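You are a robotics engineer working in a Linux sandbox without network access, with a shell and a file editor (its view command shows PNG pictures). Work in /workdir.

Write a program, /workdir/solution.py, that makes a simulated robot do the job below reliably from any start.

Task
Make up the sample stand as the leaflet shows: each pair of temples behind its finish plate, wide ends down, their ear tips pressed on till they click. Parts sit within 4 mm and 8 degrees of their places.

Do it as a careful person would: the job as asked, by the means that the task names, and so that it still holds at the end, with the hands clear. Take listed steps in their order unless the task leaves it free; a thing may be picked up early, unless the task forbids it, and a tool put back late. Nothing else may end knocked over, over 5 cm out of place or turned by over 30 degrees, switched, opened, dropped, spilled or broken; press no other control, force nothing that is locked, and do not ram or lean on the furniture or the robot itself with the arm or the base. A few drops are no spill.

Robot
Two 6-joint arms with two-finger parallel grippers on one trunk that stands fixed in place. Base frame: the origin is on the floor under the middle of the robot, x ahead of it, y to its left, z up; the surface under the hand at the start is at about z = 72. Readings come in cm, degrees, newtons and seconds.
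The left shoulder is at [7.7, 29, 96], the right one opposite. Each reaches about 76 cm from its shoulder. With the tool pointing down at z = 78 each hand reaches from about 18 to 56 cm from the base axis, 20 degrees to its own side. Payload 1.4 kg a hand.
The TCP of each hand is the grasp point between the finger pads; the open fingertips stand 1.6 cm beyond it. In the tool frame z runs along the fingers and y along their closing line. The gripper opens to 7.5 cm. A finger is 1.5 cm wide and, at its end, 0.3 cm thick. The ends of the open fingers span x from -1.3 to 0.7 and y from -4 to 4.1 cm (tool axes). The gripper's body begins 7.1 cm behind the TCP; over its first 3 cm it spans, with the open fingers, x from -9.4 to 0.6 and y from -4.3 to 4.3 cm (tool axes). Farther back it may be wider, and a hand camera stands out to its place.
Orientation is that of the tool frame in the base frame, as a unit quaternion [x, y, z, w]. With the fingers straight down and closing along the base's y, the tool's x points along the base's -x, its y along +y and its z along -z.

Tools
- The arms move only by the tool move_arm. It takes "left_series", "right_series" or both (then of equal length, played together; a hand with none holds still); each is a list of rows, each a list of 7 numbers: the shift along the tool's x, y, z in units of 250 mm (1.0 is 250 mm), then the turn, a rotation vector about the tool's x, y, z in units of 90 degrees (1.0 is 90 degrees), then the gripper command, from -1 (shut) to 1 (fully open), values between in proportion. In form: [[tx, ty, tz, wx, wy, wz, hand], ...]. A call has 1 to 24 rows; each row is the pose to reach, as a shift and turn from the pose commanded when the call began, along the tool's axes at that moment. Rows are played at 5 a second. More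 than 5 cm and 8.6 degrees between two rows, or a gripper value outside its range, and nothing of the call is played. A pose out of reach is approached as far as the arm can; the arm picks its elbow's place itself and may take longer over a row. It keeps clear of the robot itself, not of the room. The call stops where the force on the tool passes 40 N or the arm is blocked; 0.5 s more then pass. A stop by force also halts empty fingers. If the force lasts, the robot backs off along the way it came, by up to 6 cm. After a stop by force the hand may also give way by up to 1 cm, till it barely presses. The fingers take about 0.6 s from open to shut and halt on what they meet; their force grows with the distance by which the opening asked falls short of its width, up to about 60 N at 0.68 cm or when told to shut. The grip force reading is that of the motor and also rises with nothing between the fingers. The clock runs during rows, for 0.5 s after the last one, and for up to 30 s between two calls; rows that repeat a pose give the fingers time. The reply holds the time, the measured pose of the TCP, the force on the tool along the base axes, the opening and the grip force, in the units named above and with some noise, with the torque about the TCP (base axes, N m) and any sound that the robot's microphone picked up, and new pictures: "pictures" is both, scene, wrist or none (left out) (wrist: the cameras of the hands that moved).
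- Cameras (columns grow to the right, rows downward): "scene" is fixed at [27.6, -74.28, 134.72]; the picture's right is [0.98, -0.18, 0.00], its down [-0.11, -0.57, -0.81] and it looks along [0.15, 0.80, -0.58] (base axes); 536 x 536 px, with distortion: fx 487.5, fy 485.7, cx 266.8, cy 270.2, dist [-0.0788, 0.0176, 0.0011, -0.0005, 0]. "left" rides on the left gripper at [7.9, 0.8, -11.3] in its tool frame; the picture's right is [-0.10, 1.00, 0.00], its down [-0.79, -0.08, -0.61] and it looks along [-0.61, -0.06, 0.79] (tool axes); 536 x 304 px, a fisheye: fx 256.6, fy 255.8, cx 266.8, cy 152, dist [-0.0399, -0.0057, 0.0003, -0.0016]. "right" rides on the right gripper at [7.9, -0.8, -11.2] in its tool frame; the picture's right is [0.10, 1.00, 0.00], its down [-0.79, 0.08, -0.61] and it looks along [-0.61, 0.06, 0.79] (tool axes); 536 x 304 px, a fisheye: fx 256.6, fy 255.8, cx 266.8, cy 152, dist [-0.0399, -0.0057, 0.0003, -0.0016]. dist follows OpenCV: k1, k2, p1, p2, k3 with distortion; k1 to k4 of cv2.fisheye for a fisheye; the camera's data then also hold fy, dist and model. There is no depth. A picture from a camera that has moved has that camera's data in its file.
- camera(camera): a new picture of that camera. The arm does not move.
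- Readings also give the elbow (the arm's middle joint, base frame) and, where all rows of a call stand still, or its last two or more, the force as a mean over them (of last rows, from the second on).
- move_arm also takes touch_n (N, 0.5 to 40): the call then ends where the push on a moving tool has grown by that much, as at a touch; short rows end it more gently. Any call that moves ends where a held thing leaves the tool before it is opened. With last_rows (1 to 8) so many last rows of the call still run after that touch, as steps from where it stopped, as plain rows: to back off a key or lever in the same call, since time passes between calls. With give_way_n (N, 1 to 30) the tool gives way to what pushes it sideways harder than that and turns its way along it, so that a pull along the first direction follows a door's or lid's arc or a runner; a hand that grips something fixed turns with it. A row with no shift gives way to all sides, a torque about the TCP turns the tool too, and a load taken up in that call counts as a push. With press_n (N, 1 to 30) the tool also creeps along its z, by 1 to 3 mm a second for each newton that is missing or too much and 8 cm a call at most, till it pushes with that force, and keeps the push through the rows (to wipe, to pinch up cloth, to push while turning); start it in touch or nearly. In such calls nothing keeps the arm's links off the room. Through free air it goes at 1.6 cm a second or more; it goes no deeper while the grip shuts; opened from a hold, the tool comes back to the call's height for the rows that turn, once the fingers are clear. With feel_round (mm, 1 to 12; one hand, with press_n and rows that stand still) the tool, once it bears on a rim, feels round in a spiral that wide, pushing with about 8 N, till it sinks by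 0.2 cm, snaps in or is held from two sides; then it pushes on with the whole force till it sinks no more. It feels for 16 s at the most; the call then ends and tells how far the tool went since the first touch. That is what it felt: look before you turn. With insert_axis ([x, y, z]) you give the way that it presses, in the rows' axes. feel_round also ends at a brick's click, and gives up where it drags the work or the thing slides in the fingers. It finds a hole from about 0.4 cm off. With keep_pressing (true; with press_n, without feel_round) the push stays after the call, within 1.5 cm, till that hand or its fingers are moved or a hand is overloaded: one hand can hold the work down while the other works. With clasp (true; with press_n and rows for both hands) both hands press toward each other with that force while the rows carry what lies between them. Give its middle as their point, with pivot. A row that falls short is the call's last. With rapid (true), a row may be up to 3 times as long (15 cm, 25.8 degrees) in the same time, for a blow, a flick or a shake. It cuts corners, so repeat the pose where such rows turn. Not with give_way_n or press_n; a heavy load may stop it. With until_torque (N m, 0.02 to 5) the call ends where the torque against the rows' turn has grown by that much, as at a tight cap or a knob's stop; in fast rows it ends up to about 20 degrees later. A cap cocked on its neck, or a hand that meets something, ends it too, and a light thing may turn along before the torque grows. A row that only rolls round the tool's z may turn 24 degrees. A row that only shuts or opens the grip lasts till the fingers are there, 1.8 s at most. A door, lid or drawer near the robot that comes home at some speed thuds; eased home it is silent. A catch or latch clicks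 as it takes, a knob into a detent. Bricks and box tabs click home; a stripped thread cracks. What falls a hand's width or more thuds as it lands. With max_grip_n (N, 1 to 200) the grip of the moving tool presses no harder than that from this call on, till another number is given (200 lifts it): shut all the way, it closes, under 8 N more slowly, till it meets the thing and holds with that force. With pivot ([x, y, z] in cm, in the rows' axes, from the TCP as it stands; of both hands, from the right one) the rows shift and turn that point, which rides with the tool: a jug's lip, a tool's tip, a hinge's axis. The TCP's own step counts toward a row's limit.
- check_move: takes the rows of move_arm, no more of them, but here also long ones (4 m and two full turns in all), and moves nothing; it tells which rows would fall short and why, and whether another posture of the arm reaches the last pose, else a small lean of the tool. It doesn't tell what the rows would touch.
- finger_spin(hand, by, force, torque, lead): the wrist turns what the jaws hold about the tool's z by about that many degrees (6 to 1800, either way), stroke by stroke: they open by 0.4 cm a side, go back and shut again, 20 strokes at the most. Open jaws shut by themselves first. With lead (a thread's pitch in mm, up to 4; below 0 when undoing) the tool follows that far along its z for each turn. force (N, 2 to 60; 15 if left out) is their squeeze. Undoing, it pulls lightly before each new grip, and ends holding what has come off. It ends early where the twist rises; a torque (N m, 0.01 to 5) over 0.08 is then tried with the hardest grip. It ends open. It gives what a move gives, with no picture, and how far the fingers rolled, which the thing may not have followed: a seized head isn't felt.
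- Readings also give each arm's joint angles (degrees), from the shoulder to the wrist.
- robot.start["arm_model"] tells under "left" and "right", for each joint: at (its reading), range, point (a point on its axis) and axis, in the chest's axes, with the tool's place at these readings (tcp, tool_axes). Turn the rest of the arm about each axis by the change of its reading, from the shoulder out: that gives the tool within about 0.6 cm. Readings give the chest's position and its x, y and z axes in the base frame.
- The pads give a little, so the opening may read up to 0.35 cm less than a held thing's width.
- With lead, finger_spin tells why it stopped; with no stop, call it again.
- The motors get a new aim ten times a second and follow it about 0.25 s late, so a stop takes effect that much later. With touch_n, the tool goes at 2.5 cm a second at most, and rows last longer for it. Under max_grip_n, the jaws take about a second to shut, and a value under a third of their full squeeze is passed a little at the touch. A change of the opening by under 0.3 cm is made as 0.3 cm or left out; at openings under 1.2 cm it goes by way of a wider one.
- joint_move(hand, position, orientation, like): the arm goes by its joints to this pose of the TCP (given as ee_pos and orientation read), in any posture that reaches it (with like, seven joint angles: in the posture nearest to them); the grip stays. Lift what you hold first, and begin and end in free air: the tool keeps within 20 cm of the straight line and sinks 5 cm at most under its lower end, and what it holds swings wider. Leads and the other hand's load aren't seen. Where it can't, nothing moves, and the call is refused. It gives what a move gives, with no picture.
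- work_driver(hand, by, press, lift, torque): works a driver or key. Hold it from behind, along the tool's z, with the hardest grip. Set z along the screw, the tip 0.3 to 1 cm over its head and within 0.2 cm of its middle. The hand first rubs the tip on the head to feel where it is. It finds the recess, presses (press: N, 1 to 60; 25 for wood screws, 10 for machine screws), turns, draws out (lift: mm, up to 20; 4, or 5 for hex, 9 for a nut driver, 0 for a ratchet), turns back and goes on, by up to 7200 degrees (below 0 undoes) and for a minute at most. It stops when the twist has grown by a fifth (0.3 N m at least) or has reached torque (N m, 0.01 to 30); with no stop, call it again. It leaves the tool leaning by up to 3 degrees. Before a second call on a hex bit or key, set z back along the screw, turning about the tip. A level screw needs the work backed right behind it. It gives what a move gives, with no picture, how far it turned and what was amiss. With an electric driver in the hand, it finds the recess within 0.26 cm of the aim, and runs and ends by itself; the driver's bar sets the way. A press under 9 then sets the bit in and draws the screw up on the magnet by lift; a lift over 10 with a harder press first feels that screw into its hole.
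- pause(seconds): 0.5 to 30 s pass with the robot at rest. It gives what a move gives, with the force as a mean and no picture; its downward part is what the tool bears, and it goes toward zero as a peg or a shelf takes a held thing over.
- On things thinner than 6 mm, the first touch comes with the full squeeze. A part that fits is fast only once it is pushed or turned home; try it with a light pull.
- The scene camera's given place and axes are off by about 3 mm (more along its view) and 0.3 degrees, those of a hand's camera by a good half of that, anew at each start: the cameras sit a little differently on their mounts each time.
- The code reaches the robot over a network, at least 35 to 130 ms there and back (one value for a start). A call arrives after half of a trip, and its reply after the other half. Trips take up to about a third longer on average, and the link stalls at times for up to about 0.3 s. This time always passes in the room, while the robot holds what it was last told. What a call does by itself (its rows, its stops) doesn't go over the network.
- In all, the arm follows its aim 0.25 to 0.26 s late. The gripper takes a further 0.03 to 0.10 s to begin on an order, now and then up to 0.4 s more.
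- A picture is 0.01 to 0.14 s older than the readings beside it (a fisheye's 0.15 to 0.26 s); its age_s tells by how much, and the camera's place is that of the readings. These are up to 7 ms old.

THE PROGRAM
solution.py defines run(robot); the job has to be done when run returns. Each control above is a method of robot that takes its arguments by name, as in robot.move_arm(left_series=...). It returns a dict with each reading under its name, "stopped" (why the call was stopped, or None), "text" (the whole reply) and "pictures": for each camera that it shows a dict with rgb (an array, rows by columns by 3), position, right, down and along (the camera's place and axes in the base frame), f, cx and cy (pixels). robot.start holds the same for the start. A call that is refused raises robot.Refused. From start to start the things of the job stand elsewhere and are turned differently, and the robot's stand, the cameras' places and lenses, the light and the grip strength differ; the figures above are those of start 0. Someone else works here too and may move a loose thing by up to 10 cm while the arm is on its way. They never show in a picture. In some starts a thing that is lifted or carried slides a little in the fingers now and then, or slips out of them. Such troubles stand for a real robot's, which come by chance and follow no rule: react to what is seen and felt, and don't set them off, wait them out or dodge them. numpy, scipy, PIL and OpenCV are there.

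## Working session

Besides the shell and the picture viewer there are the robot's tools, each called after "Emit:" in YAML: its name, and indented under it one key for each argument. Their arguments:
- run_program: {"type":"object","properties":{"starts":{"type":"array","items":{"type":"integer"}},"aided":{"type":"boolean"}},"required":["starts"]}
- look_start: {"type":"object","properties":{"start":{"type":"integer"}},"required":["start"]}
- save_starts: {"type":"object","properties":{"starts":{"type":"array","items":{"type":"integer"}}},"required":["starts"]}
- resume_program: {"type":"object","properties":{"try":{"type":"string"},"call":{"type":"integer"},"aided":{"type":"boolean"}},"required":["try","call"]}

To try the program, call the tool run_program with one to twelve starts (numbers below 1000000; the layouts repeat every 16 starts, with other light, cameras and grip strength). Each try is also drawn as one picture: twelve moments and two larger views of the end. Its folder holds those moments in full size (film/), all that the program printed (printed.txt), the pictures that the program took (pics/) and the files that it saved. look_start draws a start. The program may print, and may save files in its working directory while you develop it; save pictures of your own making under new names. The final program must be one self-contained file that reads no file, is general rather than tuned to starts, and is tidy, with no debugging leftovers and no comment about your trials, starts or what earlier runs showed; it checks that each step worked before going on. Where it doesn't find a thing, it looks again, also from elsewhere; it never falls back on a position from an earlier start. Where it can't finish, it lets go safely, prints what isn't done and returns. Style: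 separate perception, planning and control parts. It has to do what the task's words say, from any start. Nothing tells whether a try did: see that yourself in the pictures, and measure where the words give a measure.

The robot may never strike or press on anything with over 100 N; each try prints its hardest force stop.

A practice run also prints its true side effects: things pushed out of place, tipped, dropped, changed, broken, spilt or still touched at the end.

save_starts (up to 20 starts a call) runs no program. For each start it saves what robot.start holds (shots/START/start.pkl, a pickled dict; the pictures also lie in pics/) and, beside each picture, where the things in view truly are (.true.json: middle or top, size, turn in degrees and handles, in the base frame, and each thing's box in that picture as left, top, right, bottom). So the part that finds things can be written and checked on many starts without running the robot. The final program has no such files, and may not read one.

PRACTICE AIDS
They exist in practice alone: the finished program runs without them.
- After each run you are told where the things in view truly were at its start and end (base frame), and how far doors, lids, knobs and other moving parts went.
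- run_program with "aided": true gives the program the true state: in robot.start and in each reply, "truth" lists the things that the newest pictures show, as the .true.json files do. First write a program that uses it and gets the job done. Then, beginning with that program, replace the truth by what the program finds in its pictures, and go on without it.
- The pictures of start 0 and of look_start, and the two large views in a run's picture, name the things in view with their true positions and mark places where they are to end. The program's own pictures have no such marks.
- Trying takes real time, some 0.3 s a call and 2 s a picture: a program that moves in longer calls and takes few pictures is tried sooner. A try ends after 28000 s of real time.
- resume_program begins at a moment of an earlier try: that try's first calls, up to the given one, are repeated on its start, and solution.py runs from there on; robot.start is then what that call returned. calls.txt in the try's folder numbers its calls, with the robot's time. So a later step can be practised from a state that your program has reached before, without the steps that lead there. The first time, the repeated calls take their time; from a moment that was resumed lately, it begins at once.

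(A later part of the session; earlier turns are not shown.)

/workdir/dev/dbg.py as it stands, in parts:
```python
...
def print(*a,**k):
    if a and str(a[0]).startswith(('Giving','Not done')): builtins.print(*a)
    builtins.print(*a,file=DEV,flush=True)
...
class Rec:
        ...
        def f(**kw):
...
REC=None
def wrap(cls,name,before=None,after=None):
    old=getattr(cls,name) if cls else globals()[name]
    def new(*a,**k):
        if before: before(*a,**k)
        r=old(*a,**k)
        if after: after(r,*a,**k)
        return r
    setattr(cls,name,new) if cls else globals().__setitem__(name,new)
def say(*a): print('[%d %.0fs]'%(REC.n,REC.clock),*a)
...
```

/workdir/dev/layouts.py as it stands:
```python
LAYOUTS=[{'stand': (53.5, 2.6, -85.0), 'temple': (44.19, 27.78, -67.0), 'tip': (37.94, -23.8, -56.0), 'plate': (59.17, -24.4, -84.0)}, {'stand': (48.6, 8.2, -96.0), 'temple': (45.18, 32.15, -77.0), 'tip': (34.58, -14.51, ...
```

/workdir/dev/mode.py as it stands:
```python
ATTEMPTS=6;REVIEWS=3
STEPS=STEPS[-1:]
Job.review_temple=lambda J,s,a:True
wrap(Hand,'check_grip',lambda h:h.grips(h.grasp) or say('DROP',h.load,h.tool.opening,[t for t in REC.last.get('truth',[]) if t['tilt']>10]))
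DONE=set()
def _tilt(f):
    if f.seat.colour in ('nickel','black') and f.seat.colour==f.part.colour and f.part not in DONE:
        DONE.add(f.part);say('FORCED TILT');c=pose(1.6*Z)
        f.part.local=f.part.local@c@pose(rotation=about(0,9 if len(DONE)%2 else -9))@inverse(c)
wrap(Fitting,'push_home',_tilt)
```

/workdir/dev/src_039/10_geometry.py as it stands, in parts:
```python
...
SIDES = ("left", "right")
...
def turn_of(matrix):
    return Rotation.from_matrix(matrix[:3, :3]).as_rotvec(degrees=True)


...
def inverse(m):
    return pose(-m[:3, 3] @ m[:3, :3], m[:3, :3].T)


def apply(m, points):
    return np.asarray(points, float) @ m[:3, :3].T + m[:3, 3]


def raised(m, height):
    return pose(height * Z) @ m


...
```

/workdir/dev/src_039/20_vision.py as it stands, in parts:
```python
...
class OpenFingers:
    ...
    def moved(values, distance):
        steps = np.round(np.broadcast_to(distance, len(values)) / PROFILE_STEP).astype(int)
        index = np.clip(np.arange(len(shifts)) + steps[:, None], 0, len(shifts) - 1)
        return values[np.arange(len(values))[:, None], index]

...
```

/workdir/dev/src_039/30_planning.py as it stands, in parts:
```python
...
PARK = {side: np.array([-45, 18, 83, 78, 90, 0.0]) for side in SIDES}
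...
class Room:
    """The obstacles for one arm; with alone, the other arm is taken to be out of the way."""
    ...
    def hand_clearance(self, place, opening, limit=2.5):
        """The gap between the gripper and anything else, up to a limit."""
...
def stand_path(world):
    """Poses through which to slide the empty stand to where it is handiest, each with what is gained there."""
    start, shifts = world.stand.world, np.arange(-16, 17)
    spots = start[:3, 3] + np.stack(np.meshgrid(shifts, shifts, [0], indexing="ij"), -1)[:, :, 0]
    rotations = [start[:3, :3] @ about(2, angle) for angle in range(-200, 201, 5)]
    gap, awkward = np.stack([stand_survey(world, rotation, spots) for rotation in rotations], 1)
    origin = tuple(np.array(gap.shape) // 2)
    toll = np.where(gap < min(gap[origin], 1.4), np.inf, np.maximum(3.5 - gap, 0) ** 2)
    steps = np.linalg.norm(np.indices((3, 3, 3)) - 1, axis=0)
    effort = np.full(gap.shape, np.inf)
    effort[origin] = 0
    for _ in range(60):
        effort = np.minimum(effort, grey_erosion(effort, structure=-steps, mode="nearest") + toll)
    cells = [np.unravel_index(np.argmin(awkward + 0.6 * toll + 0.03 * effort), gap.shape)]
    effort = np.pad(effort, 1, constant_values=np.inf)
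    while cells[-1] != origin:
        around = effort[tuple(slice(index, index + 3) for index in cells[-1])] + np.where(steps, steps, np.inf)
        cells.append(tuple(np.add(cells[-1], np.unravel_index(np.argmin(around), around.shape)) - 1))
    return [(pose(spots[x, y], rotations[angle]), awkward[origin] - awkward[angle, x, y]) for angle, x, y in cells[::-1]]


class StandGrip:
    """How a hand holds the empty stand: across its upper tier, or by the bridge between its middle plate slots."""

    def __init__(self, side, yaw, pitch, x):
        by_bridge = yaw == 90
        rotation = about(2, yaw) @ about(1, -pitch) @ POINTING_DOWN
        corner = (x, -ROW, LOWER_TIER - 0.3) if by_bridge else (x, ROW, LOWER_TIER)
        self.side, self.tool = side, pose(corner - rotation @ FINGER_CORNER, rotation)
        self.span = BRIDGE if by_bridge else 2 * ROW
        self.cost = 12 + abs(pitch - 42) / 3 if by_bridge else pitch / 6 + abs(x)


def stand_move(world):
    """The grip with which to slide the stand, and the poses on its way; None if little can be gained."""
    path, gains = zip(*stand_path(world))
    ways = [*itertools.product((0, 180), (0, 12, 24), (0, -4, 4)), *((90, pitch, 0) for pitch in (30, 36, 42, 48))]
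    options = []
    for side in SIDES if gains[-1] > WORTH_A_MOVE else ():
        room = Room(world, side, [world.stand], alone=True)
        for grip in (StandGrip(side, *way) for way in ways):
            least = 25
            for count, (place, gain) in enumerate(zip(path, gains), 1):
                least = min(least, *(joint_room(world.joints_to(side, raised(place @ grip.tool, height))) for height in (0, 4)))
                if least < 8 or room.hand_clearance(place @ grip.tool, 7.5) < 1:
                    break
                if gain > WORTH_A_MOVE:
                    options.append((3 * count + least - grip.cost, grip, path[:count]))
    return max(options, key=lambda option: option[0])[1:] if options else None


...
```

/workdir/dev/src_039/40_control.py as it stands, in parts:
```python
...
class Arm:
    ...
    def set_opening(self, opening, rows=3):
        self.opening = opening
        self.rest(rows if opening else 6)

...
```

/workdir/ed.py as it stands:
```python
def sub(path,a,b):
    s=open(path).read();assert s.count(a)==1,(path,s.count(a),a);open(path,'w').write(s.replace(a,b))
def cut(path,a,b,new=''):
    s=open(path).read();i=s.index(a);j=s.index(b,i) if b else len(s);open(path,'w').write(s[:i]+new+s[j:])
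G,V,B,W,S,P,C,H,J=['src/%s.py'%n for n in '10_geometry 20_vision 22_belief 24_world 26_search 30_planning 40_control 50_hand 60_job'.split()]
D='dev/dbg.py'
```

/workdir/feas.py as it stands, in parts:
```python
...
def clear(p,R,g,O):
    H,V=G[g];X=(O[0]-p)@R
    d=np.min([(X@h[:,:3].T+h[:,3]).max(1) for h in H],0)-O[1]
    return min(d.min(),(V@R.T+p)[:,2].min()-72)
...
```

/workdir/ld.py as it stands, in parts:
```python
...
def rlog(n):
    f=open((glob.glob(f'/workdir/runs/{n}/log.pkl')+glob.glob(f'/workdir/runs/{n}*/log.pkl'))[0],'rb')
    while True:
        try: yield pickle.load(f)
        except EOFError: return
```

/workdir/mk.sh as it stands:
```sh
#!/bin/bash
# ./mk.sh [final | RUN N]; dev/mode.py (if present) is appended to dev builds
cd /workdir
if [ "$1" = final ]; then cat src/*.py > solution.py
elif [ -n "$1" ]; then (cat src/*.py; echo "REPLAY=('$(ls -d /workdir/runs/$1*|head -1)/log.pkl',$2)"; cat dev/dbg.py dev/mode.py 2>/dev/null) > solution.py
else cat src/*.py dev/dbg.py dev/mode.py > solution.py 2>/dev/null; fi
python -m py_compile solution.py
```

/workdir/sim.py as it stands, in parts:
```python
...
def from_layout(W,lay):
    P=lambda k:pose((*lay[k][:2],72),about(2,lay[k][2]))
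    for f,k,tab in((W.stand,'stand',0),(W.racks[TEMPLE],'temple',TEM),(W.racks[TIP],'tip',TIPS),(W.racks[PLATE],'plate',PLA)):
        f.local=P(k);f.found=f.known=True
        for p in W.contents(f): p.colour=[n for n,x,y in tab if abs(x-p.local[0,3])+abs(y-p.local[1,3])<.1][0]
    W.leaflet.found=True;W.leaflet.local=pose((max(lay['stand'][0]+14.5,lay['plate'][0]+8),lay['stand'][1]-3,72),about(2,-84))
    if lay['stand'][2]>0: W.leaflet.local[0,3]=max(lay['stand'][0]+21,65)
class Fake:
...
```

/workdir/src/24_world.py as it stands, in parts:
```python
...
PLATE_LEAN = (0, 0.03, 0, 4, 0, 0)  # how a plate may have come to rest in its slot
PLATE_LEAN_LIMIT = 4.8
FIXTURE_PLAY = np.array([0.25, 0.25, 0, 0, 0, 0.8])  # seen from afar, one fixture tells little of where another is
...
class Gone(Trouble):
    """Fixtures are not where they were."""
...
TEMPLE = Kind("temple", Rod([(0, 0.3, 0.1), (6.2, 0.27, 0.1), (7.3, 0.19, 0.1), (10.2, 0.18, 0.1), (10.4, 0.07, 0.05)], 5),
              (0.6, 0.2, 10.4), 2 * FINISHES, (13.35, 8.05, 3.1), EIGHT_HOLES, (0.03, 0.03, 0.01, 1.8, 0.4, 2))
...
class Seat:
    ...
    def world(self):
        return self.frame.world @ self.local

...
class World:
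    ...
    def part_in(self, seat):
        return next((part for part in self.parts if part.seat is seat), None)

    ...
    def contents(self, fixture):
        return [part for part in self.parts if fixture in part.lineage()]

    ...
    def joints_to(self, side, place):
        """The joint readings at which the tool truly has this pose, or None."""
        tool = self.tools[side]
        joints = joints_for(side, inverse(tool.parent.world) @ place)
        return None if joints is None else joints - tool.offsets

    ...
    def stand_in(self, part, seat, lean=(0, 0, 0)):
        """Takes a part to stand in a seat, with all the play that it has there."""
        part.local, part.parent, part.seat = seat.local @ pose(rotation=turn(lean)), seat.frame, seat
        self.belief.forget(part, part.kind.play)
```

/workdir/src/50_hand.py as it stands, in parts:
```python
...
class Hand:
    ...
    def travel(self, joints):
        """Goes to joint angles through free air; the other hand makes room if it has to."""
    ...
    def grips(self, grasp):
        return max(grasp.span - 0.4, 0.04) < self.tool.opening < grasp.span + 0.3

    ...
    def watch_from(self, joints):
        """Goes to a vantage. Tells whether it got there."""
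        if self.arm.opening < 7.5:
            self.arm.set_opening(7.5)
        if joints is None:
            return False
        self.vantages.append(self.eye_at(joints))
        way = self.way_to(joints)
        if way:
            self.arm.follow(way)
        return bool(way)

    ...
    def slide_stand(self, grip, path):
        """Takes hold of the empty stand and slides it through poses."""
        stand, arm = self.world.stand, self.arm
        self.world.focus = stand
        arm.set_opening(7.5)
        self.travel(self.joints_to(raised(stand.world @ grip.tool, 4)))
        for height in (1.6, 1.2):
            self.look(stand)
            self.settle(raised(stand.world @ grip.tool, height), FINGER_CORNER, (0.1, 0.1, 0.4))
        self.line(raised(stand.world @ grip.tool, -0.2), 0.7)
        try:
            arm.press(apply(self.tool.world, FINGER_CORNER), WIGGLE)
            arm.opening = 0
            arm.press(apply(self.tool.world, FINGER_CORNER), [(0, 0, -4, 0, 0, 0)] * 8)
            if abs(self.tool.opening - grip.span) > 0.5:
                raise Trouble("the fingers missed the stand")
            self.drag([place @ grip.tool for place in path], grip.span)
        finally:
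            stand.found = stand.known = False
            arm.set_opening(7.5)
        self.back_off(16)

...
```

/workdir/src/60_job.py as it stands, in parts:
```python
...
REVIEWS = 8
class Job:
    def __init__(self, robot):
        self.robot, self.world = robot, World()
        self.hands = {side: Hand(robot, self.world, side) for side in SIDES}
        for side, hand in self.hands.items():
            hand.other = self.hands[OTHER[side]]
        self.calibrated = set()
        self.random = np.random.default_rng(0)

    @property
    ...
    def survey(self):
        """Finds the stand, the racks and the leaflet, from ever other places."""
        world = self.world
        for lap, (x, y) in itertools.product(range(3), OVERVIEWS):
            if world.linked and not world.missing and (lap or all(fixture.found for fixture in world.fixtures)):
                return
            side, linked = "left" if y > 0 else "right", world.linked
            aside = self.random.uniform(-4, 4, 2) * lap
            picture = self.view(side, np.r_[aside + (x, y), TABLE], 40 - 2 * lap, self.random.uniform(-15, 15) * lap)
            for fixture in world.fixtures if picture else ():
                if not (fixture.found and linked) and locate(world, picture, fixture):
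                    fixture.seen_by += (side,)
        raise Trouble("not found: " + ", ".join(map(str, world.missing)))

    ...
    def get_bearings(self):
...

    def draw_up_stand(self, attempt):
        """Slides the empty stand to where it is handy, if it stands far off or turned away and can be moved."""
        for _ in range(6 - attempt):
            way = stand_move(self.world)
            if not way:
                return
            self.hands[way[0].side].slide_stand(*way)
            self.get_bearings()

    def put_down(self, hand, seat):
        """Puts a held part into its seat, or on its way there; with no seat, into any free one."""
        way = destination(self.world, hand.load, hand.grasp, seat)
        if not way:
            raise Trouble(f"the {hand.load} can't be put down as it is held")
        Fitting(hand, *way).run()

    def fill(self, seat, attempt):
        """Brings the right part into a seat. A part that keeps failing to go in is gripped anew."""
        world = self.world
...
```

View /workdir/runs/040_start55/film.png

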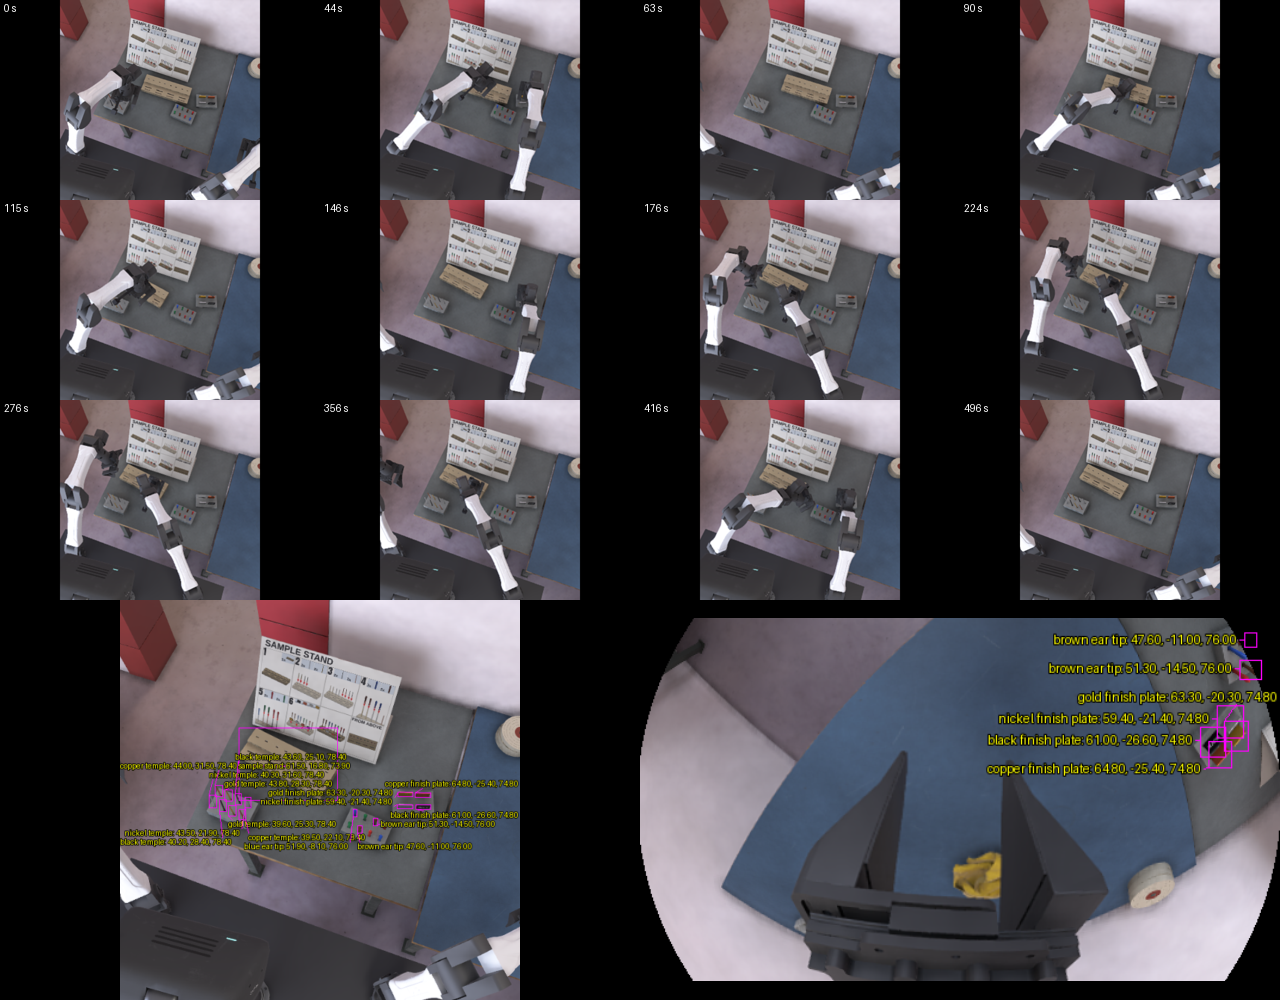

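```bash
cd /workdir && sed -n '60,200p' sim.py; sed -n '/PICK/,$p' runs/040_start55/dev.txt | cut -c1-170 | sed -E 's/ (tem|ear|pla) [0-9]+,[0-9]+\/[0-9]+//g; s/\| mv \[[^]]*\]//' | head -60; for r in 104 119; do grep -B3 -A3 "stand is not" runs/039_start$r/dev.txt | cut -c1-150; grep -E "locate .* stand True|SLIDE" runs/039_start$r/dev.txt| cut -c1-150; done
```

```text
Hand.expect=lambda *a,**k:0
_st=Hand.straighten
def st(h,t,g):
    _st(h,t,g);OUT.append('S%s%d/%d/r%d|%d'%(g.side[0],g.yaw,g.pitch,np.degrees(np.arcsin(g.tool[2,1])),h.arm.joints[2]))
Hand.straighten=st
if __name__=='__main__':
  ATTEMPTS=2
  for i in map(int,sys.argv[1:]):
    R=Fake();J=Job(R);from_layout(J.world,LAYOUTS[i]);J.world.stand.local[0,3]-=float(os.environ.get('PULL',0));REVIEWS=int(os.environ.get('LEAN',0));t=time.time();OUT.clear()
    try: J.make_up();J.withdraw()
    except Trouble as e: print('FAIL',e)
    print(i,'cpu %.0f sim %.0f'%(time.time()-t,R.t),' '.join(OUT),flush=True)
[66 131s] PICK gold plate right hand, yaw 90, pitch 48, depth 1.15
  69 r sta 9,9/119  73/44 73/44 68/54 T-e [ 26.8 -46.7   0. ] tilt 0(0) z 73.2
  73 r sta 9,7/122  74/44 74/44 67/54 T-e [ 28.5 -45.9   0. ] tilt 0(1) z 73.2
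  75 r sta 36,8/115  68/38 68/38 58/54 T-e [ 28.2 -40.7   0. ] tilt 0(1) z 73.2
  78 r sta 6,5/119  71/38 T-e [ 28.9 -47.   -0. ] tilt 0(1) z 73.2
  81 r sta 15,12/121  79/66 T-e [ 28.4 -47.8   0.5] tilt 1(1) z 75.5
[81 158s] picked w 3.86 off [ 0.04  0.01 -0.11] [ 0.18 -0.39  0.23]
[81 158s] PLACE gold plate stand [10.8 -2.6  2. ] black
  86 l sta 14,3/404  54/41 T-e [ 32.8 -48.6  -1.7] tilt 2(2) z 76.2
  87 l sta 16,4/393  53/41 T-e [ 32.8 -48.6  -1.7] tilt 2(2) z 76.2
Trying again: the stand is not where it was
  95 l   
[95 198s] locate left stand True [ 61.65  16.44 -99.51]
[95 198s] PLACE gold plate stand [10.8 -2.6  2. ] black
  104 l sta 54,51/358  50/37 T-e [ 3.3 -0.1 -1.9] tilt 1(0) z 76.6
[104 221s] NO VANTAGE left
  109 l sta 56,53/410  53/41 T-e [ 1.9  0.2 -0.8] tilt 1(0) z 76.7
  109 r sta 54,48/427  79/66 T-e [ 0.6 -0.  -0.5] tilt 1(1) z 76.7
Trying again: the right hand does not reach that far
[114 236s] PLACE gold plate stand [10.8 -2.6  2. ] black
  123 l sta 56,53/416  54/40 T-e [ 0.3 -0.2 -2.2] tilt 1(0) z 76.2
  126 l sta 54,51/450  70/43 T-e [-1.2 -0.5 -0.3] tilt 1(1) z 76.2
  126 r sta 55,49/416  77/66 T-e [ 0.9  0.1 -0.7] tilt 1(1) z 76.2
Trying again: the right hand does not reach that far
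[130 260s] PLACE gold plate stand [10.8 -2.6  2. ] black
  138 l sta 57,54/422  56/41 T-e [ 0.4 -1.  -0.4] tilt 0(0) z 77.1
  141 l sta 62,60/394  66/41 T-e [ 0.2 -1.1 -0.3] tilt 0(0) z 77.1
  141 r sta 49,43/411  78/66 T-e [ 0.1 -1.3  0. ] tilt 0(1) z 77.1
Trying again: the right hand does not reach that far
[149 292s] locate left stand False 
[149 292s] locate left temple rack False 
[149 292s] locate left ear tip rack True [  47.06  -13.87 -101.73]
[149 292s] locate left plate rack False 
[149 292s] locate left leaflet True [ 73.95  10.22 -98.21]
[152 306s] locate right stand False 
[152 306s] locate right temple rack False 
[152 306s] locate right ear tip rack True [ 49.49 -13.22 -97.89]
[152 306s] locate right plate rack True [ 61.93 -24.68 -75.52]
[152 306s] locate right leaflet False 
  154 l   
[154 316s] locate left stand False 
[154 316s] locate left temple rack True [ 41.83  26.38 -91.77]
  156 r   
[156 321s] locate right stand False 
  158 l   
[158 326s] locate left stand True [ 61.53  16.59 -99.3 ]
[158 326s] PLACE gold plate stand [10.8 -2.6  2. ] black
  164 l sta 58,57/368  63/37 T-e [ 3.3  0.8 -3.1] tilt 1(0) z 75.8
[164 344s] NO VANTAGE left
  169 l sta 55,53/446  66/43 T-e [-0.5  0.1 -0.4] tilt 1(1) z 75.9
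  169 r sta 56,50/419  75/66 T-e [ 0.2  0.4 -0.5] tilt 1(1) z 75.9
Trying again: the right hand does not reach that far
[175 362s] PLACE gold plate plate rack [-2.7  2.   1.2] None
  179 l sta 96,96/29  38/40 50/64 - T-e [-1.2 -3.  -0.6] tilt 1(4) z 75.3
  182 l sta 61,49/92  63/44 52/64 26/37 T-e [-3.  -4.7 -0.1] tilt 1(6) z 75.3
  182 r sta 39,33/337  79/50 56/54 62/59 T-e [-3.9 -0.9  0.9] tilt 1(6) z 75.3
  185 l sta 60,47/92  57/42 51/64 73/6 T-e [-2.6 -2.6  0.3] tilt 5(1) z 74.5
  185 r sta 36,27/263  77/39 49/54 64/56 T-e [-5.  -2.3  0.6] tilt 5(1) z 74.5
  193 l sta 60,46/90  44/42 51/64 45/23 T-e [-3.  -4.  -0.5] tilt 7(1) z 74.4
  193 r sta 31,22/327  77/38 51/54 66/56 T-e [-4.3 -2.4 -0. ] tilt 7(2) z 74.4
  841 l sta 64,62/326 ear 73,66/150 pla 37,35/148 | mv [0.1 0.1 0.1] 90/15 88/34 87/13 
  841 r sta 68,44/115 tem 65,34/69 pla 58,58/19 | mv [0. 0. 0.] 80/22 83/24 83/13 
  842 r sta 65,34/115 tem 66,36/69 pla 58,58/18 | mv [0. 0. 0.] 80/22 83/24 85/13 
Trying again: the stand is not where it was
  848 l tem 81,73/176 ear 73,62/103 | mv [ 6.8  0.3 -5.6]  
[848 1297s] locate left stand True [ 57.15  -4.98 -73.99]
[848 1297s] PLACE green ear tip stand [0.   0.   7.95] green
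[4 5s] locate left stand True [ 63.18  -2.03 -83.3 ]
[7 20s] locate right stand True [ 63.01  -3.18 -84.57]
[39 94s] SLIDE STAND right 3.0 [-0.   -3.22  4.09] 8 [ 63.12  -3.02 -85.01] [ 56.12  -5.02 -70.01]
[72 148s] locate left stand True [ 56.69  -5.15 -74.08]
[848 1297s] locate left stand True [ 57.15  -4.98 -73.99]
[20 52s] SLIDE STAND left 3.0 [-0.   -3.22  4.09] 15 [ 61.     1.56 -89.46] [ 56.    15.56 -99.46]
  24 l sta 34,11/471 ear 73,68/35 pla 46,44/58 | mv [0. 0. 0.] 34/471 
  25 l sta 39,9/478 ear 71,66/35 pla 51,48/72 | mv [0. 0. 0.] 39/478 
Trying again: the stand is not where it was
  31 l tem 66,51/62 ear 68,61/127 pla 17,17/4 | mv [-1.   0.3  2.3]  
[31 83s] locate left stand True [ 62.12   9.17 -89.8 ]
[31 83s] SLIDE STAND left 3.0 [-0.   -3.22  4.09] 8 [ 62.12   9.17 -89.8 ] [ 55.12  16.17 -94.8 ]
[7 20s] locate right stand True [ 60.76   1.94 -86.68]
[20 52s] SLIDE STAND left 3.0 [-0.   -3.22  4.09] 15 [ 61.     1.56 -89.46] [ 56.    15.56 -99.46]
[31 83s] locate left stand True [ 62.12   9.17 -89.8 ]
[31 83s] SLIDE STAND left 3.0 [-0.   -3.22  4.09] 8 [ 62.12   9.17 -89.8 ] [ 55.12  16.17 -94.8 ]
[58 129s] locate left stand True [ 55.81  16.03 -93.1 ]
```

```bash
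cd /workdir && grep -n "JOINT_RANGE =" -A2 src/10_geometry.py; grep -n "def joint_room" -A4 src/10_geometry.py; grep -n "def joints_for" -A32 src/10_geometry.py; cat > /tmp/q.py <<'E'
from off import *
n=-1
for e in rlog('040_start55'):
    if e['call']=='event': continue
    n+=1
    if 95<=n<=142 and 'right_series' in e['kw']: print(n,len(e['kw']['right_series']),np.delete(e['r']['right_joint angles'],2),e['r']['stopped'])
E
PYTHONPATH=. python /tmp/q.py
```

```text
25:JOINT_RANGE = np.array([[-148, 173], [-88, 118], [24, 175], [-88, 88], [2, 178], [-118, 118]], float)
26-UPPER_ARM = 26.4
27-FOREARM = np.array([24.5, 0, 6.0])
139:def joint_room(q):
140-    """Degrees left to the nearest joint limit."""
141-    return -np.inf if q is None else min((q - JOINT_RANGE[:, 0]).min(), (JOINT_RANGE[:, 1] - q).min())
142-
143-
117:def joints_for(side, tool):
118-    """Joint angles that give this pose of the tool, or None beyond the arm's length."""
119-    s = MIRROR[side]
120-    r6 = tool[:3, :3] @ POINTING_DOWN
121-    wrist = tool[:3, 3] - r6 @ WRIST_TO_TCP - shoulder(side)
122-    swing = np.degrees(np.arctan2(wrist[1], wrist[0]))
123-    m = about(2, -swing) @ r6
124-    lean = np.arctan2(m[0, 2], m[2, 2])
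125-    out = np.hypot(wrist[0], wrist[1]) + WRIST_LINK * np.sin(lean) - 2
126-    up = wrist[2] + WRIST_LINK * np.cos(lean)
127-    fore = np.linalg.norm(FOREARM)
128-    cosine = (out ** 2 + up ** 2 - UPPER_ARM ** 2 - fore ** 2) / (2 * UPPER_ARM * fore)
129-    if abs(cosine) > 1:
130-        return None
131-    bend = np.arccos(cosine)
132-    q2 = np.degrees(np.arctan2(out, up) - np.arctan2(fore * np.sin(bend), UPPER_ARM + fore * cosine))
133-    q3 = np.degrees(bend + np.arctan2(FOREARM[2], FOREARM[0]))
134-    q5 = 90 + s * np.degrees(np.arcsin(np.clip(m[1, 2], -1, 1)))
135-    q6 = -s * np.degrees(np.arctan2(m[1, 0], m[1, 1]))
136-    return np.array([s * swing, q2, q3, np.degrees(lean) - q2 - q3 + 180, q5, q6])
137-
138-
139-def joint_room(q):
140-    """Degrees left to the nearest joint limit."""
141-    return -np.inf if q is None else min((q - JOINT_RANGE[:, 0]).min(), (JOINT_RANGE[:, 1] - q).min())
142-
143-
144-def gripper_pieces(opening):
145-    """The gripper as convex pieces (their corners) in the tool frame."""
146-    pieces = []
147-    for s in (1, -1):
148-        def ring(back, z, thickness):
149-            return [(x, s * (opening / 2 + y), z) for x in (back, 0.6) for y in (0, thickness)]Traceback (most recent call last):
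  File "/tmp/q.py", line 1, in <module>
    from off import *
  File "/workdir/off.py", line 4, in <module>
    from ld import *
  File "/workdir/ld.py", line 1, in <module>
    import pickle,numpy as np,cv2,glob
ModuleNotFoundError: No module named 'cv2'
```

```bash
cd /workdir && cp /tmp/q.py t70.py && python t70.py
```

```text
97 17 [ 20.8  56.6  51.1  47.  115.3  27.9] None
98 17 [ 42.2  77.7  27.7  43.3 123.7  37.6] None
115 7 [ 42.   76.9  30.2  41.6 123.9  38.8] None
129 8 [ 42.   76.1  28.1  45.  123.9  38.8] None
131 7 [ 41.8  75.5  31.5  40.6 123.9  38.5] None
```

```bash
cd /workdir && cat > /tmp/e.py <<'E'
from ed import *
cut(J,'    def draw_up_stand(self, attempt):','    def put_down(','''    def draw_up_stand(self, attempt):
        """Slides the stand to where it is handy, if it has been set down far off or turned away and can be moved."""
        stand = self.world.stand
        if np.abs(apply(stand.world, stand.shape.points) - self.stand_left_at).max() < 3:
            return
        for _ in range(6 - attempt):
            way = stand_move(self.world)
            if not way:
                break
            hand = self.hands[way[0].side]
            if hand.load:
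                self.put_down(hand, None)
            else:
                hand.slide_stand(*way)
                self.get_bearings()
        self.stand_left_at = apply(stand.world, stand.shape.points)

''')
sub(J,'''        self.calibrated = set()
''','''        self.calibrated = set()
        self.stand_left_at = np.inf
''')
sub(J,'''        world = self.world
        if self.laden and attempt % 6 == 5:''','''        world = self.world
        self.draw_up_stand(attempt)
        if self.laden and attempt % 6 == 5:''')
sub(P,'''        room = Room(world, side, [world.stand], alone=True)
        for grip in (StandGrip(side, *way) for way in ways):
            least = 25
''','''        room = Room(world, side, [world.stand, *riders], alone=True)
        aboard = Room(world, side, [thing for thing in world.things if thing not in riders], alone=True)
        for grip in (StandGrip(side, *way) for way in ways):
            if min(aboard.hand_clearance(raised(path[0] @ grip.tool, height), 7.5) for height in range(0, 13, 2)) < 1:
                continue
            least = 25
''')
sub(P,'''    options = []
    for side in SIDES if gains''','''    riders, options = world.contents(world.stand), []
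    for side in SIDES if gains''')
sub(P,'slide the empty stand','slide the stand')
sub(P,'holds the empty stand','holds the stand')
sub(H,'hold of the empty stand','hold of the stand')
sub(H,'''        arm.set_opening(7.5)
        self.travel(self.joints_to(raised(stand.world @ grip.tool, 4)))''','''        self.other.travel(PARK[self.other.side])
        arm.set_opening(7.5)
        self.travel(self.joints_to(raised(stand.world @ grip.tool, 4)))''')
sub(W,'PLATE_LEAN_LIMIT = 4.8','PLATE_LEAN_LIMIT = 3.8')
E
PYTHONPATH=. python /tmp/e.py && grep -n "self.points" src/10_geometry.py src/20_vision.py | head; cat > dev/mode_reslide.py <<'E'
ATTEMPTS=8;REVIEWS=1
STEPS=STEPS[:1]
Job.review_temple=Job.review_plate=lambda J,s,a:True
wrap(Hand,'check_grip',lambda h:h.grips(h.grasp) or say('DROP',h.load,h.tool.opening,[t for t in REC.last.get('truth',[]) if t['tilt']>10]))
COUNT=[0];JOB=[];HOLD=[]
def _init(r,J,robot):
    JOB.append(J);S=[t['centre'][:2] for t in robot.start.get('truth',[]) if t['name']=='sample stand']
    if not(S and tuple(S[0])==(61.1,1.8)): HOLD.append(1)
wrap(Job,'__init__',after=_init)
_du=Job.draw_up_stand
Job.draw_up_stand=lambda J,a:None if HOLD else _du(J,a)
def _force(f):
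    if HOLD and len(f.world.contents(f.world.stand))>=2 and not f.hand.other.load:
        HOLD.clear();say('FORCED RESLIDE');raise Gone([f.world.stand])
wrap(Fitting,'call_watcher',_force)
wrap(None,'stand_move',after=lambda r,W:say('stand_move',r and (r[0].side,r[0].span,len(r[1])),len(W.contents(W.stand))))
E
cp dev/mode_reslide.py dev/mode.py && ./mk.sh && cat > t71.py <<'E'
from sim import *
for i in (5,7,8,15,6,9,10):
    R=Fake();J=Job(R);W=J.world;from_layout(W,LAYOUTS[i]);out=[]
    S=[s for s in W.seats if s.colour and s.kind is TEMPLE]
    for k in (0,2,4,8):
        for s in S[:k]:
            if not W.part_in(s): W.stand_in(next(p for p in W.parts if p.kind is TEMPLE and p.colour==s.colour and p.seat.colour is None),s)
        r=stand_move(W);out.append(r and (r[0].side[0],r[0].span,round(np.degrees(np.arccos(-r[0].tool[2,2]))),len(r[1])))
    print(i,out,flush=True)
E
python t71.py
```

```text
src/20_vision.py:78:        self.points = hull.points[hull.vertices]
src/20_vision.py:80:        self.filling = np.array([(a + b) / 2 for a, b in itertools.combinations_with_replacement(self.points, 2)])
src/20_vision.py:138:        self.points = np.array([(a * x, b * y, z) for z, a, b in sections for x, y in self.ring])
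src/20_vision.py:139:        self.solids = [Solid(corners(self.points.min(0), self.points.max(0)))]
src/20_vision.py:153:            point = self.points[np.argmax(self.points @ outward)]
5 [('l', 3.0, 42, 13), ('l', 3.0, 42, 13), ('l', 3.0, 42, 13), ('l', 3.0, 42, 13)]
7 [('l', 3.0, 42, 14), ('l', 3.0, 42, 14), ('l', 3.0, 42, 14), ('l', 3.0, 42, 17)]
8 [('r', 3.0, 42, 8), ('r', 3.0, 42, 8), ('r', 3.0, 42, 8), ('r', 3.0, 42, 8)]
15 [('l', 3.0, 42, 17), ('l', 3.0, 42, 17), ('l', 3.0, 42, 17), ('l', 3.0, 42, 17)]
6 [('r', 5.2, 24, 25), ('r', 5.2, 24, 25), None, None]
9 [('l', 5.2, 0, 29), ('l', 5.2, 0, 29), ('l', 5.2, 0, 29), None]
10 [('l', 5.2, 12, 9), ('l', 5.2, 0, 9), ('l', 3.0, 42, 9), ('l', 3.0, 42, 9)]
```

```bash
cd /workdir && cat > /tmp/e.py <<'E'
from ed import *
sub(J,'''        stand = self.world.stand
        if np.abs(apply(stand.world, stand.shape.points) - self.stand_left_at).max() < 3:
            return
''','''        moved = inverse(self.stand_left_at) @ self.world.stand.world
        if np.linalg.norm(moved[:3, 3]) < 3 and np.linalg.norm(turn_of(moved)) < 10:
            return
''')
sub(J,'self.stand_left_at = apply(stand.world, stand.shape.points)','self.stand_left_at = self.world.stand.world')
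sub(J,'self.stand_left_at = np.inf','self.stand_left_at = np.eye(4)')
E
PYTHONPATH=. python /tmp/e.py && ./mk.sh && timeout 300 python sim.py 15 | cut -c1-200
```

```text
slide left 3.0 17 [47.7  3.1] -93.0
FAIL a part still leans in its slot
15 cpu 66 sim 655 niL90/28/4:1.3|78 niL90/24/2:1.5|76 goL90/24/2:1.3|82 goL90/24/2:1.5|86 blL90/48/5:1.5|69 blL90/36/4:2.6|60 coL90/36/5:1.2|74 coL90/32/4:1.4|75 brL90/56/2:2.7|122 brR90/56/2:3.9|50 b
```

Emit:
run_program:
  starts: [55,95,56,119]
  aided: true

```text
start 55: the program ran to its end; ended at 382 s after 239 calls; force stops 0; side effects: none; picture: runs/041_start55/film.png
truly, at the start (base frame, cm): sample stand middle [61.1, 1.8, 73.9], turned -89.0 degrees; gold finish plate middle [63.3, -20.2, 74.8], turned -73.0 degrees; gold temple middle [43.8, 28.3, 78.4], turned -93.0 degrees; gold temple middle [39.6, 25.3, 78.4], turned -93.0 degrees; nickel finish plate middle [59.5, -21.4, 74.8], turned -73.0 degrees; nickel temple middle [40.3, 31.6, 78.4], turned -93.0 degrees; nickel temple middle [43.5, 21.9, 78.4], turned -93.0 degrees; copper finish plate middle [64.8, -25.4, 74.8], turned -73.0 degrees; copper temple middle [39.5, 22.1, 78.4], turned -93.0 degrees; copper temple middle [44.0, 31.5, 78.4], turned -93.0 degrees; black finish plate middle [61.0, -26.6, 74.8], turned -73.0 degrees; black temple middle [43.6, 25.1, 78.4], turned -93.0 degrees; black temple middle [40.2, 28.4, 78.4], turned -93.0 degrees; brown ear tip middle [47.6, -11.0, 76.0], turned -95.0 degrees; brown ear tip middle [51.3, -14.5, 76.0], turned -95.0 degrees; blue ear tip middle [51.9, -8.1, 76.0], turned -95.0 degrees
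truly, at the end (base frame, cm): sample stand middle [56.8, 15.4, 73.9], turned -100.0 degrees; gold finish plate middle [63.3, -20.2, 74.8], turned -73.0 degrees; gold temple middle [61.2, 23.9, 79.2], turned -100.0 degrees; gold temple middle [61.6, 27.1, 79.2], turned -100.0 degrees; nickel finish plate middle [59.5, -21.4, 74.8], turned -73.0 degrees; nickel temple middle [60.4, 20.0, 79.2], turned -100.0 degrees; nickel temple middle [59.5, 16.9, 79.2], turned -99.0 degrees; copper finish plate middle [64.8, -25.4, 74.8], turned -73.0 degrees; copper temple middle [39.5, 22.1, 78.4], turned -93.0 degrees; copper temple middle [44.0, 31.5, 78.4], turned -93.0 degrees; black finish plate middle [61.0, -26.6, 74.8], turned -73.0 degrees; black temple middle [43.6, 25.1, 78.4], turned -93.0 degrees; black temple middle [40.2, 28.5, 78.4], turned -93.0 degrees; brown ear tip middle [47.6, -11.0, 76.0], turned -95.0 degrees; brown ear tip middle [51.3, -14.5, 76.0], turned -95.0 degrees; blue ear tip middle [51.9, -8.1, 76.0], turned -95.0 degrees

start 95: the program ran to its end; ended at 522 s after 319 calls; force stops 0; side effects: none; picture: runs/041_start95/film.png
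truly, at the start (base frame, cm): sample stand middle [63.7, 2.1, 73.9], turned -93.0 degrees; gold finish plate middle [62.7, -20.1, 74.8], turned -102.0 degrees; gold temple middle [55.1, 29.2, 78.4], turned -83.0 degrees; gold temple middle [51.6, 25.5, 78.4], turned -83.0 degrees; nickel finish plate middle [58.8, -19.2, 74.8], turned -102.0 degrees; nickel temple middle [51.1, 31.9, 78.4], turned -83.0 degrees; nickel temple middle [55.9, 22.8, 78.4], turned -83.0 degrees; copper finish plate middle [61.6, -25.3, 74.8], turned -102.0 degrees; copper temple middle [52.0, 22.3, 78.4], turned -83.0 degrees; copper temple middle [54.8, 32.3, 78.4], turned -83.0 degrees; black finish plate middle [57.7, -24.5, 74.8], turned -102.0 degrees; black temple middle [55.5, 26.0, 78.4], turned -83.0 degrees; black temple middle [51.5, 28.7, 78.4], turned -83.0 degrees; brown ear tip middle [42.3, -18.8, 76.0], turned -95.0 degrees; brown ear tip middle [46.0, -22.4, 76.0], turned -95.0 degrees; blue ear tip middle [46.6, -16.0, 76.0], turned -95.0 degrees
truly, at the end (base frame, cm): sample stand middle [47.7, 3.0, 73.9], turned -89.0 degrees; gold finish plate middle [62.7, -20.1, 74.8], turned -102.0 degrees; gold temple middle [50.1, 12.3, 79.2], turned -89.0 degrees; gold temple middle [50.2, 15.4, 79.2], turned -89.0 degrees; nickel finish plate middle [58.8, -19.2, 74.8], turned -102.0 degrees; nickel temple middle [50.3, 5.1, 79.2], turned -89.0 degrees; nickel temple middle [50.5, 8.3, 79.2], turned -89.0 degrees; copper finish plate middle [61.6, -25.3, 74.8], turned -102.0 degrees; copper temple middle [51.9, 22.3, 78.4], turned -83.0 degrees; copper temple middle [54.7, 32.3, 78.4], turned -83.0 degrees; black finish plate middle [57.7, -24.5, 74.8], turned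 -102.0 degrees; black temple middle [55.5, 26.0, 78.4], turned -83.0 degrees; black temple middle [51.5, 28.7, 78.4], turned -83.0 degrees; brown ear tip middle [42.3, -18.8, 76.0], turned -95.0 degrees; brown ear tip middle [46.0, -22.4, 76.0], turned -95.0 degrees; blue ear tip middle [46.6, -16.0, 76.0], turned -95.0 degrees

start 56: the program ran to its end; ended at 478 s after 265 calls; force stops 0; side effects: none; picture: runs/041_start56/film.png
truly, at the start (base frame, cm): sample stand middle [63.2, -2.8, 73.9], turned -85.0 degrees; gold finish plate middle [66.8, -26.3, 74.8], turned -71.0 degrees; gold temple middle [51.5, 22.8, 78.4], turned -86.0 degrees; gold temple middle [47.7, 19.4, 78.4], turned -86.0 degrees; nickel finish plate middle [63.1, -27.7, 74.8], turned -71.0 degrees; nickel temple middle [47.7, 25.8, 78.4], turned -86.0 degrees; nickel temple middle [51.9, 16.4, 78.4], turned -86.0 degrees; copper finish plate middle [68.6, -31.4, 74.8], turned -71.0 degrees; copper temple middle [47.9, 16.2, 78.4], turned -86.0 degrees; copper temple middle [51.3, 26.0, 78.4], turned -86.0 degrees; black finish plate middle [64.9, -32.8, 74.8], turned -71.0 degrees; black temple middle [51.7, 19.6, 78.4], turned -86.0 degrees; black temple middle [47.9, 22.6, 78.4], turned -86.0 degrees; brown ear tip middle [45.4, -17.1, 76.0], turned -67.0 degrees; brown ear tip middle [50.4, -18.5, 76.0], turned -67.0 degrees; blue ear tip middle [47.9, -12.6, 76.0], turned -67.0 degrees
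truly, at the end (base frame, cm): sample stand middle [56.6, -4.8, 73.9], turned -71.0 degrees; gold finish plate middle [66.8, -26.3, 74.8], turned -71.0 degrees; gold temple middle [55.1, 7.7, 79.2], turned -72.0 degrees; gold temple middle [55.9, 4.6, 79.2], turned -72.0 degrees; nickel finish plate middle [63.1, -27.7, 74.8], turned -71.0 degrees; nickel temple middle [58.4, -2.1, 79.2], turned -71.0 degrees; nickel temple middle [57.4, 1.0, 79.2], turned -71.0 degrees; copper finish plate middle [68.6, -31.4, 74.8], turned -71.0 degrees; copper temple middle [47.9, 16.2, 78.4], turned -86.0 degrees; copper temple middle [51.3, 26.0, 78.4], turned -86.0 degrees; black finish plate middle [64.9, -32.8, 74.8], turned -71.0 degrees; black temple middle [51.7, 19.6, 78.4], turned -86.0 degrees; black temple middle [47.9, 22.6, 78.4], turned -86.0 degrees; brown ear tip middle [45.4, -17.1, 76.0], turned -67.0 degrees; brown ear tip middle [50.4, -18.5, 76.0], turned -67.0 degrees; blue ear tip middle [47.9, -12.6, 76.0], turned -67.0 degrees

start 119: the program ran to its end; ended at 459 s after 262 calls; force stops 0; side effects: none; picture: runs/041_start119/film.png
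truly, at the start (base frame, cm): sample stand middle [61.1, 1.8, 73.9], turned -89.0 degrees; gold finish plate middle [63.3, -20.2, 74.8], turned -73.0 degrees; gold temple middle [43.8, 28.3, 78.4], turned -93.0 degrees; gold temple middle [39.6, 25.3, 78.4], turned -93.0 degrees; nickel finish plate middle [59.5, -21.4, 74.8], turned -73.0 degrees; nickel temple middle [40.3, 31.6, 78.4], turned -93.0 degrees; nickel temple middle [43.5, 21.9, 78.4], turned -93.0 degrees; copper finish plate middle [64.8, -25.4, 74.8], turned -73.0 degrees; copper temple middle [39.5, 22.1, 78.4], turned -93.0 degrees; copper temple middle [44.0, 31.5, 78.4], turned -93.0 degrees; black finish plate middle [61.0, -26.6, 74.8], turned -73.0 degrees; black temple middle [43.6, 25.1, 78.4], turned -93.0 degrees; black temple middle [40.2, 28.4, 78.4], turned -93.0 degrees; brown ear tip middle [47.6, -11.0, 76.0], turned -95.0 degrees; brown ear tip middle [51.3, -14.5, 76.0], turned -95.0 degrees; blue ear tip middle [51.9, -8.1, 76.0], turned -95.0 degrees
truly, at the end (base frame, cm): sample stand middle [57.5, 15.2, 73.9], turned -99.0 degrees; gold finish plate middle [63.3, -20.2, 74.8], turned -73.0 degrees; gold temple middle [61.8, 23.9, 79.2], turned -99.0 degrees; gold temple middle [61.9, 27.1, 79.2], turned -99.0 degrees; nickel finish plate middle [59.5, -21.4, 74.8], turned -73.0 degrees; nickel temple middle [60.8, 20.0, 79.2], turned -99.0 degrees; nickel temple middle [60.3, 16.8, 79.2], turned -99.0 degrees; copper finish plate middle [64.8, -25.4, 74.8], turned -73.0 degrees; black finish plate middle [61.0, -26.6, 74.8], turned -73.0 degrees; brown ear tip middle [47.6, -11.0, 76.0], turned -95.0 degrees; brown ear tip middle [51.3, -14.5, 76.0], turned -95.0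 degrees; blue ear tip middle [51.9, -8.1, 76.0], turned -95.0 degrees; blue ear tip middle [47.0, -17.3, 76.0], turned -95.0 degrees; green ear tip middle [51.6, -11.3, 76.0], turned -95.0 degrees; red ear tip middle [51.0, -17.7, 76.0], turned -95.0 degrees; red ear tip middle [47.3, -14.1, 76.0], turned -95.0 degrees
```

```bash
cd /workdir; for r in 55 95 56 119; do echo == $r; grep -E "FORCED|Trying|DROP|SLIDE|stand_move|PLACE|locate .* stand True" runs/041_start$r/dev.txt | cut -c1-110; done
```

```text
== 55
[7 19s] locate right stand True [ 60.76   1.98 -86.87]
[20 54s] stand_move ('left', 3.0, 15) 0
[20 54s] SLIDE STAND left 3.0 [-0.   -3.22  4.09] 15 [ 61.24   1.32 -89.39] [ 56.24  15.32 -99.39]
[61 116s] locate left stand True [  56.84   14.76 -100.16]
[67 133s] stand_move None 0
[80 166s] PLACE nickel temple stand [-2.   2.6  2. ] nickel
[124 222s] PLACE nickel temple stand [-5.2  2.6  2. ] nickel
[170 284s] PLACE gold temple stand [-12.4   2.6   2. ] gold
[207 334s] PLACE gold temple stand [-9.2  2.6  2. ] gold
== 95
[7 21s] locate right stand True [ 64.03   1.03 -96.54]
[11 42s] locate right stand True [ 63.64   2.07 -93.6 ]
[41 103s] PLACE nickel temple stand [-2.   2.6  2. ] nickel
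[84 166s] PLACE nickel temple stand [-5.2  2.6  2. ] nickel
[155 254s] PLACE gold temple stand [-9.2  2.6  2. ] gold
[156 259s] FORCED RESLIDE
Trying again: the stand is not where it was
[168 288s] locate right stand True [ 63.8    2.04 -92.91]
[168 288s] stand_move ('left', 3.0, 17) 2
[168 288s] PLACE gold temple temple rack [ 1.6 -2.   1.2] None
[191 323s] stand_move ('left', 3.0, 17) 2
[191 323s] SLIDE STAND left 3.0 [-0.   -3.22  4.09] 17 [ 63.82   2.29 -93.04] [ 47.82   3.29 -93.04]
[230 382s] locate left stand True [ 47.81   3.21 -89.42]
[235 397s] stand_move None 2
[246 419s] PLACE gold temple stand [-9.2  2.6  2. ] gold
[282 473s] PLACE gold temple stand [-12.4   2.6   2. ] gold
== 56
[4 4s] locate left stand True [ 62.82  -1.91 -83.84]
[7 19s] locate right stand True [ 63.22  -3.3  -85.06]
[52 126s] PLACE nickel temple stand [-2.   2.6  2. ] nickel
[88 181s] PLACE nickel temple stand [-5.2  2.6  2. ] nickel
[134 241s] PLACE gold temple stand [-9.2  2.6  2. ] gold
[135 246s] FORCED RESLIDE
Trying again: the stand is not where it was
[148 279s] locate right stand True [ 63.37  -2.99 -84.88]
[156 295s] stand_move ('right', 3.0, 8) 2
[156 295s] SLIDE STAND right 3.0 [-0.   -3.22  4.09] 8 [ 63.4   -2.85 -84.94] [ 56.4   -4.85 -69.94]
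[187 350s] locate left stand True [ 56.77  -4.86 -71.61]
[193 367s] stand_move None 2
[193 367s] PLACE gold temple stand [-9.2  2.6  2. ] gold
[230 428s] PLACE gold temple stand [-12.4   2.6   2. ] gold
== 119
[7 19s] locate right stand True [ 60.81   1.93 -86.84]
[20 55s] stand_move ('left', 3.0, 15) 0
[20 55s] SLIDE STAND left 3.0 [-0.   -3.22  4.09] 15 [ 61.46   1.35 -89.58] [ 56.46  15.35 -99.58]
Trying again: the stand does not follow the fingers
[45 106s] locate left stand True [ 62.25   2.43 -87.17]
[51 123s] stand_move ('left', 3.0, 14) 0
[51 123s] SLIDE STAND left 3.0 [-0.   -3.22  4.09] 14 [ 62.39   2.44 -87.24] [ 57.39  15.44 -97.24]
[90 187s] locate left stand True [ 57.89  14.68 -99.34]
[96 204s] stand_move None 0
[113 240s] PLACE nickel temple stand [-2.   2.6  2. ] nickel
[142 284s] PLACE nickel temple stand [-5.2  2.6  2. ] nickel
[196 355s] PLACE gold temple stand [-12.4   2.6   2. ] gold
[233 409s] PLACE gold temple stand [-9.2  2.6  2. ] gold
```

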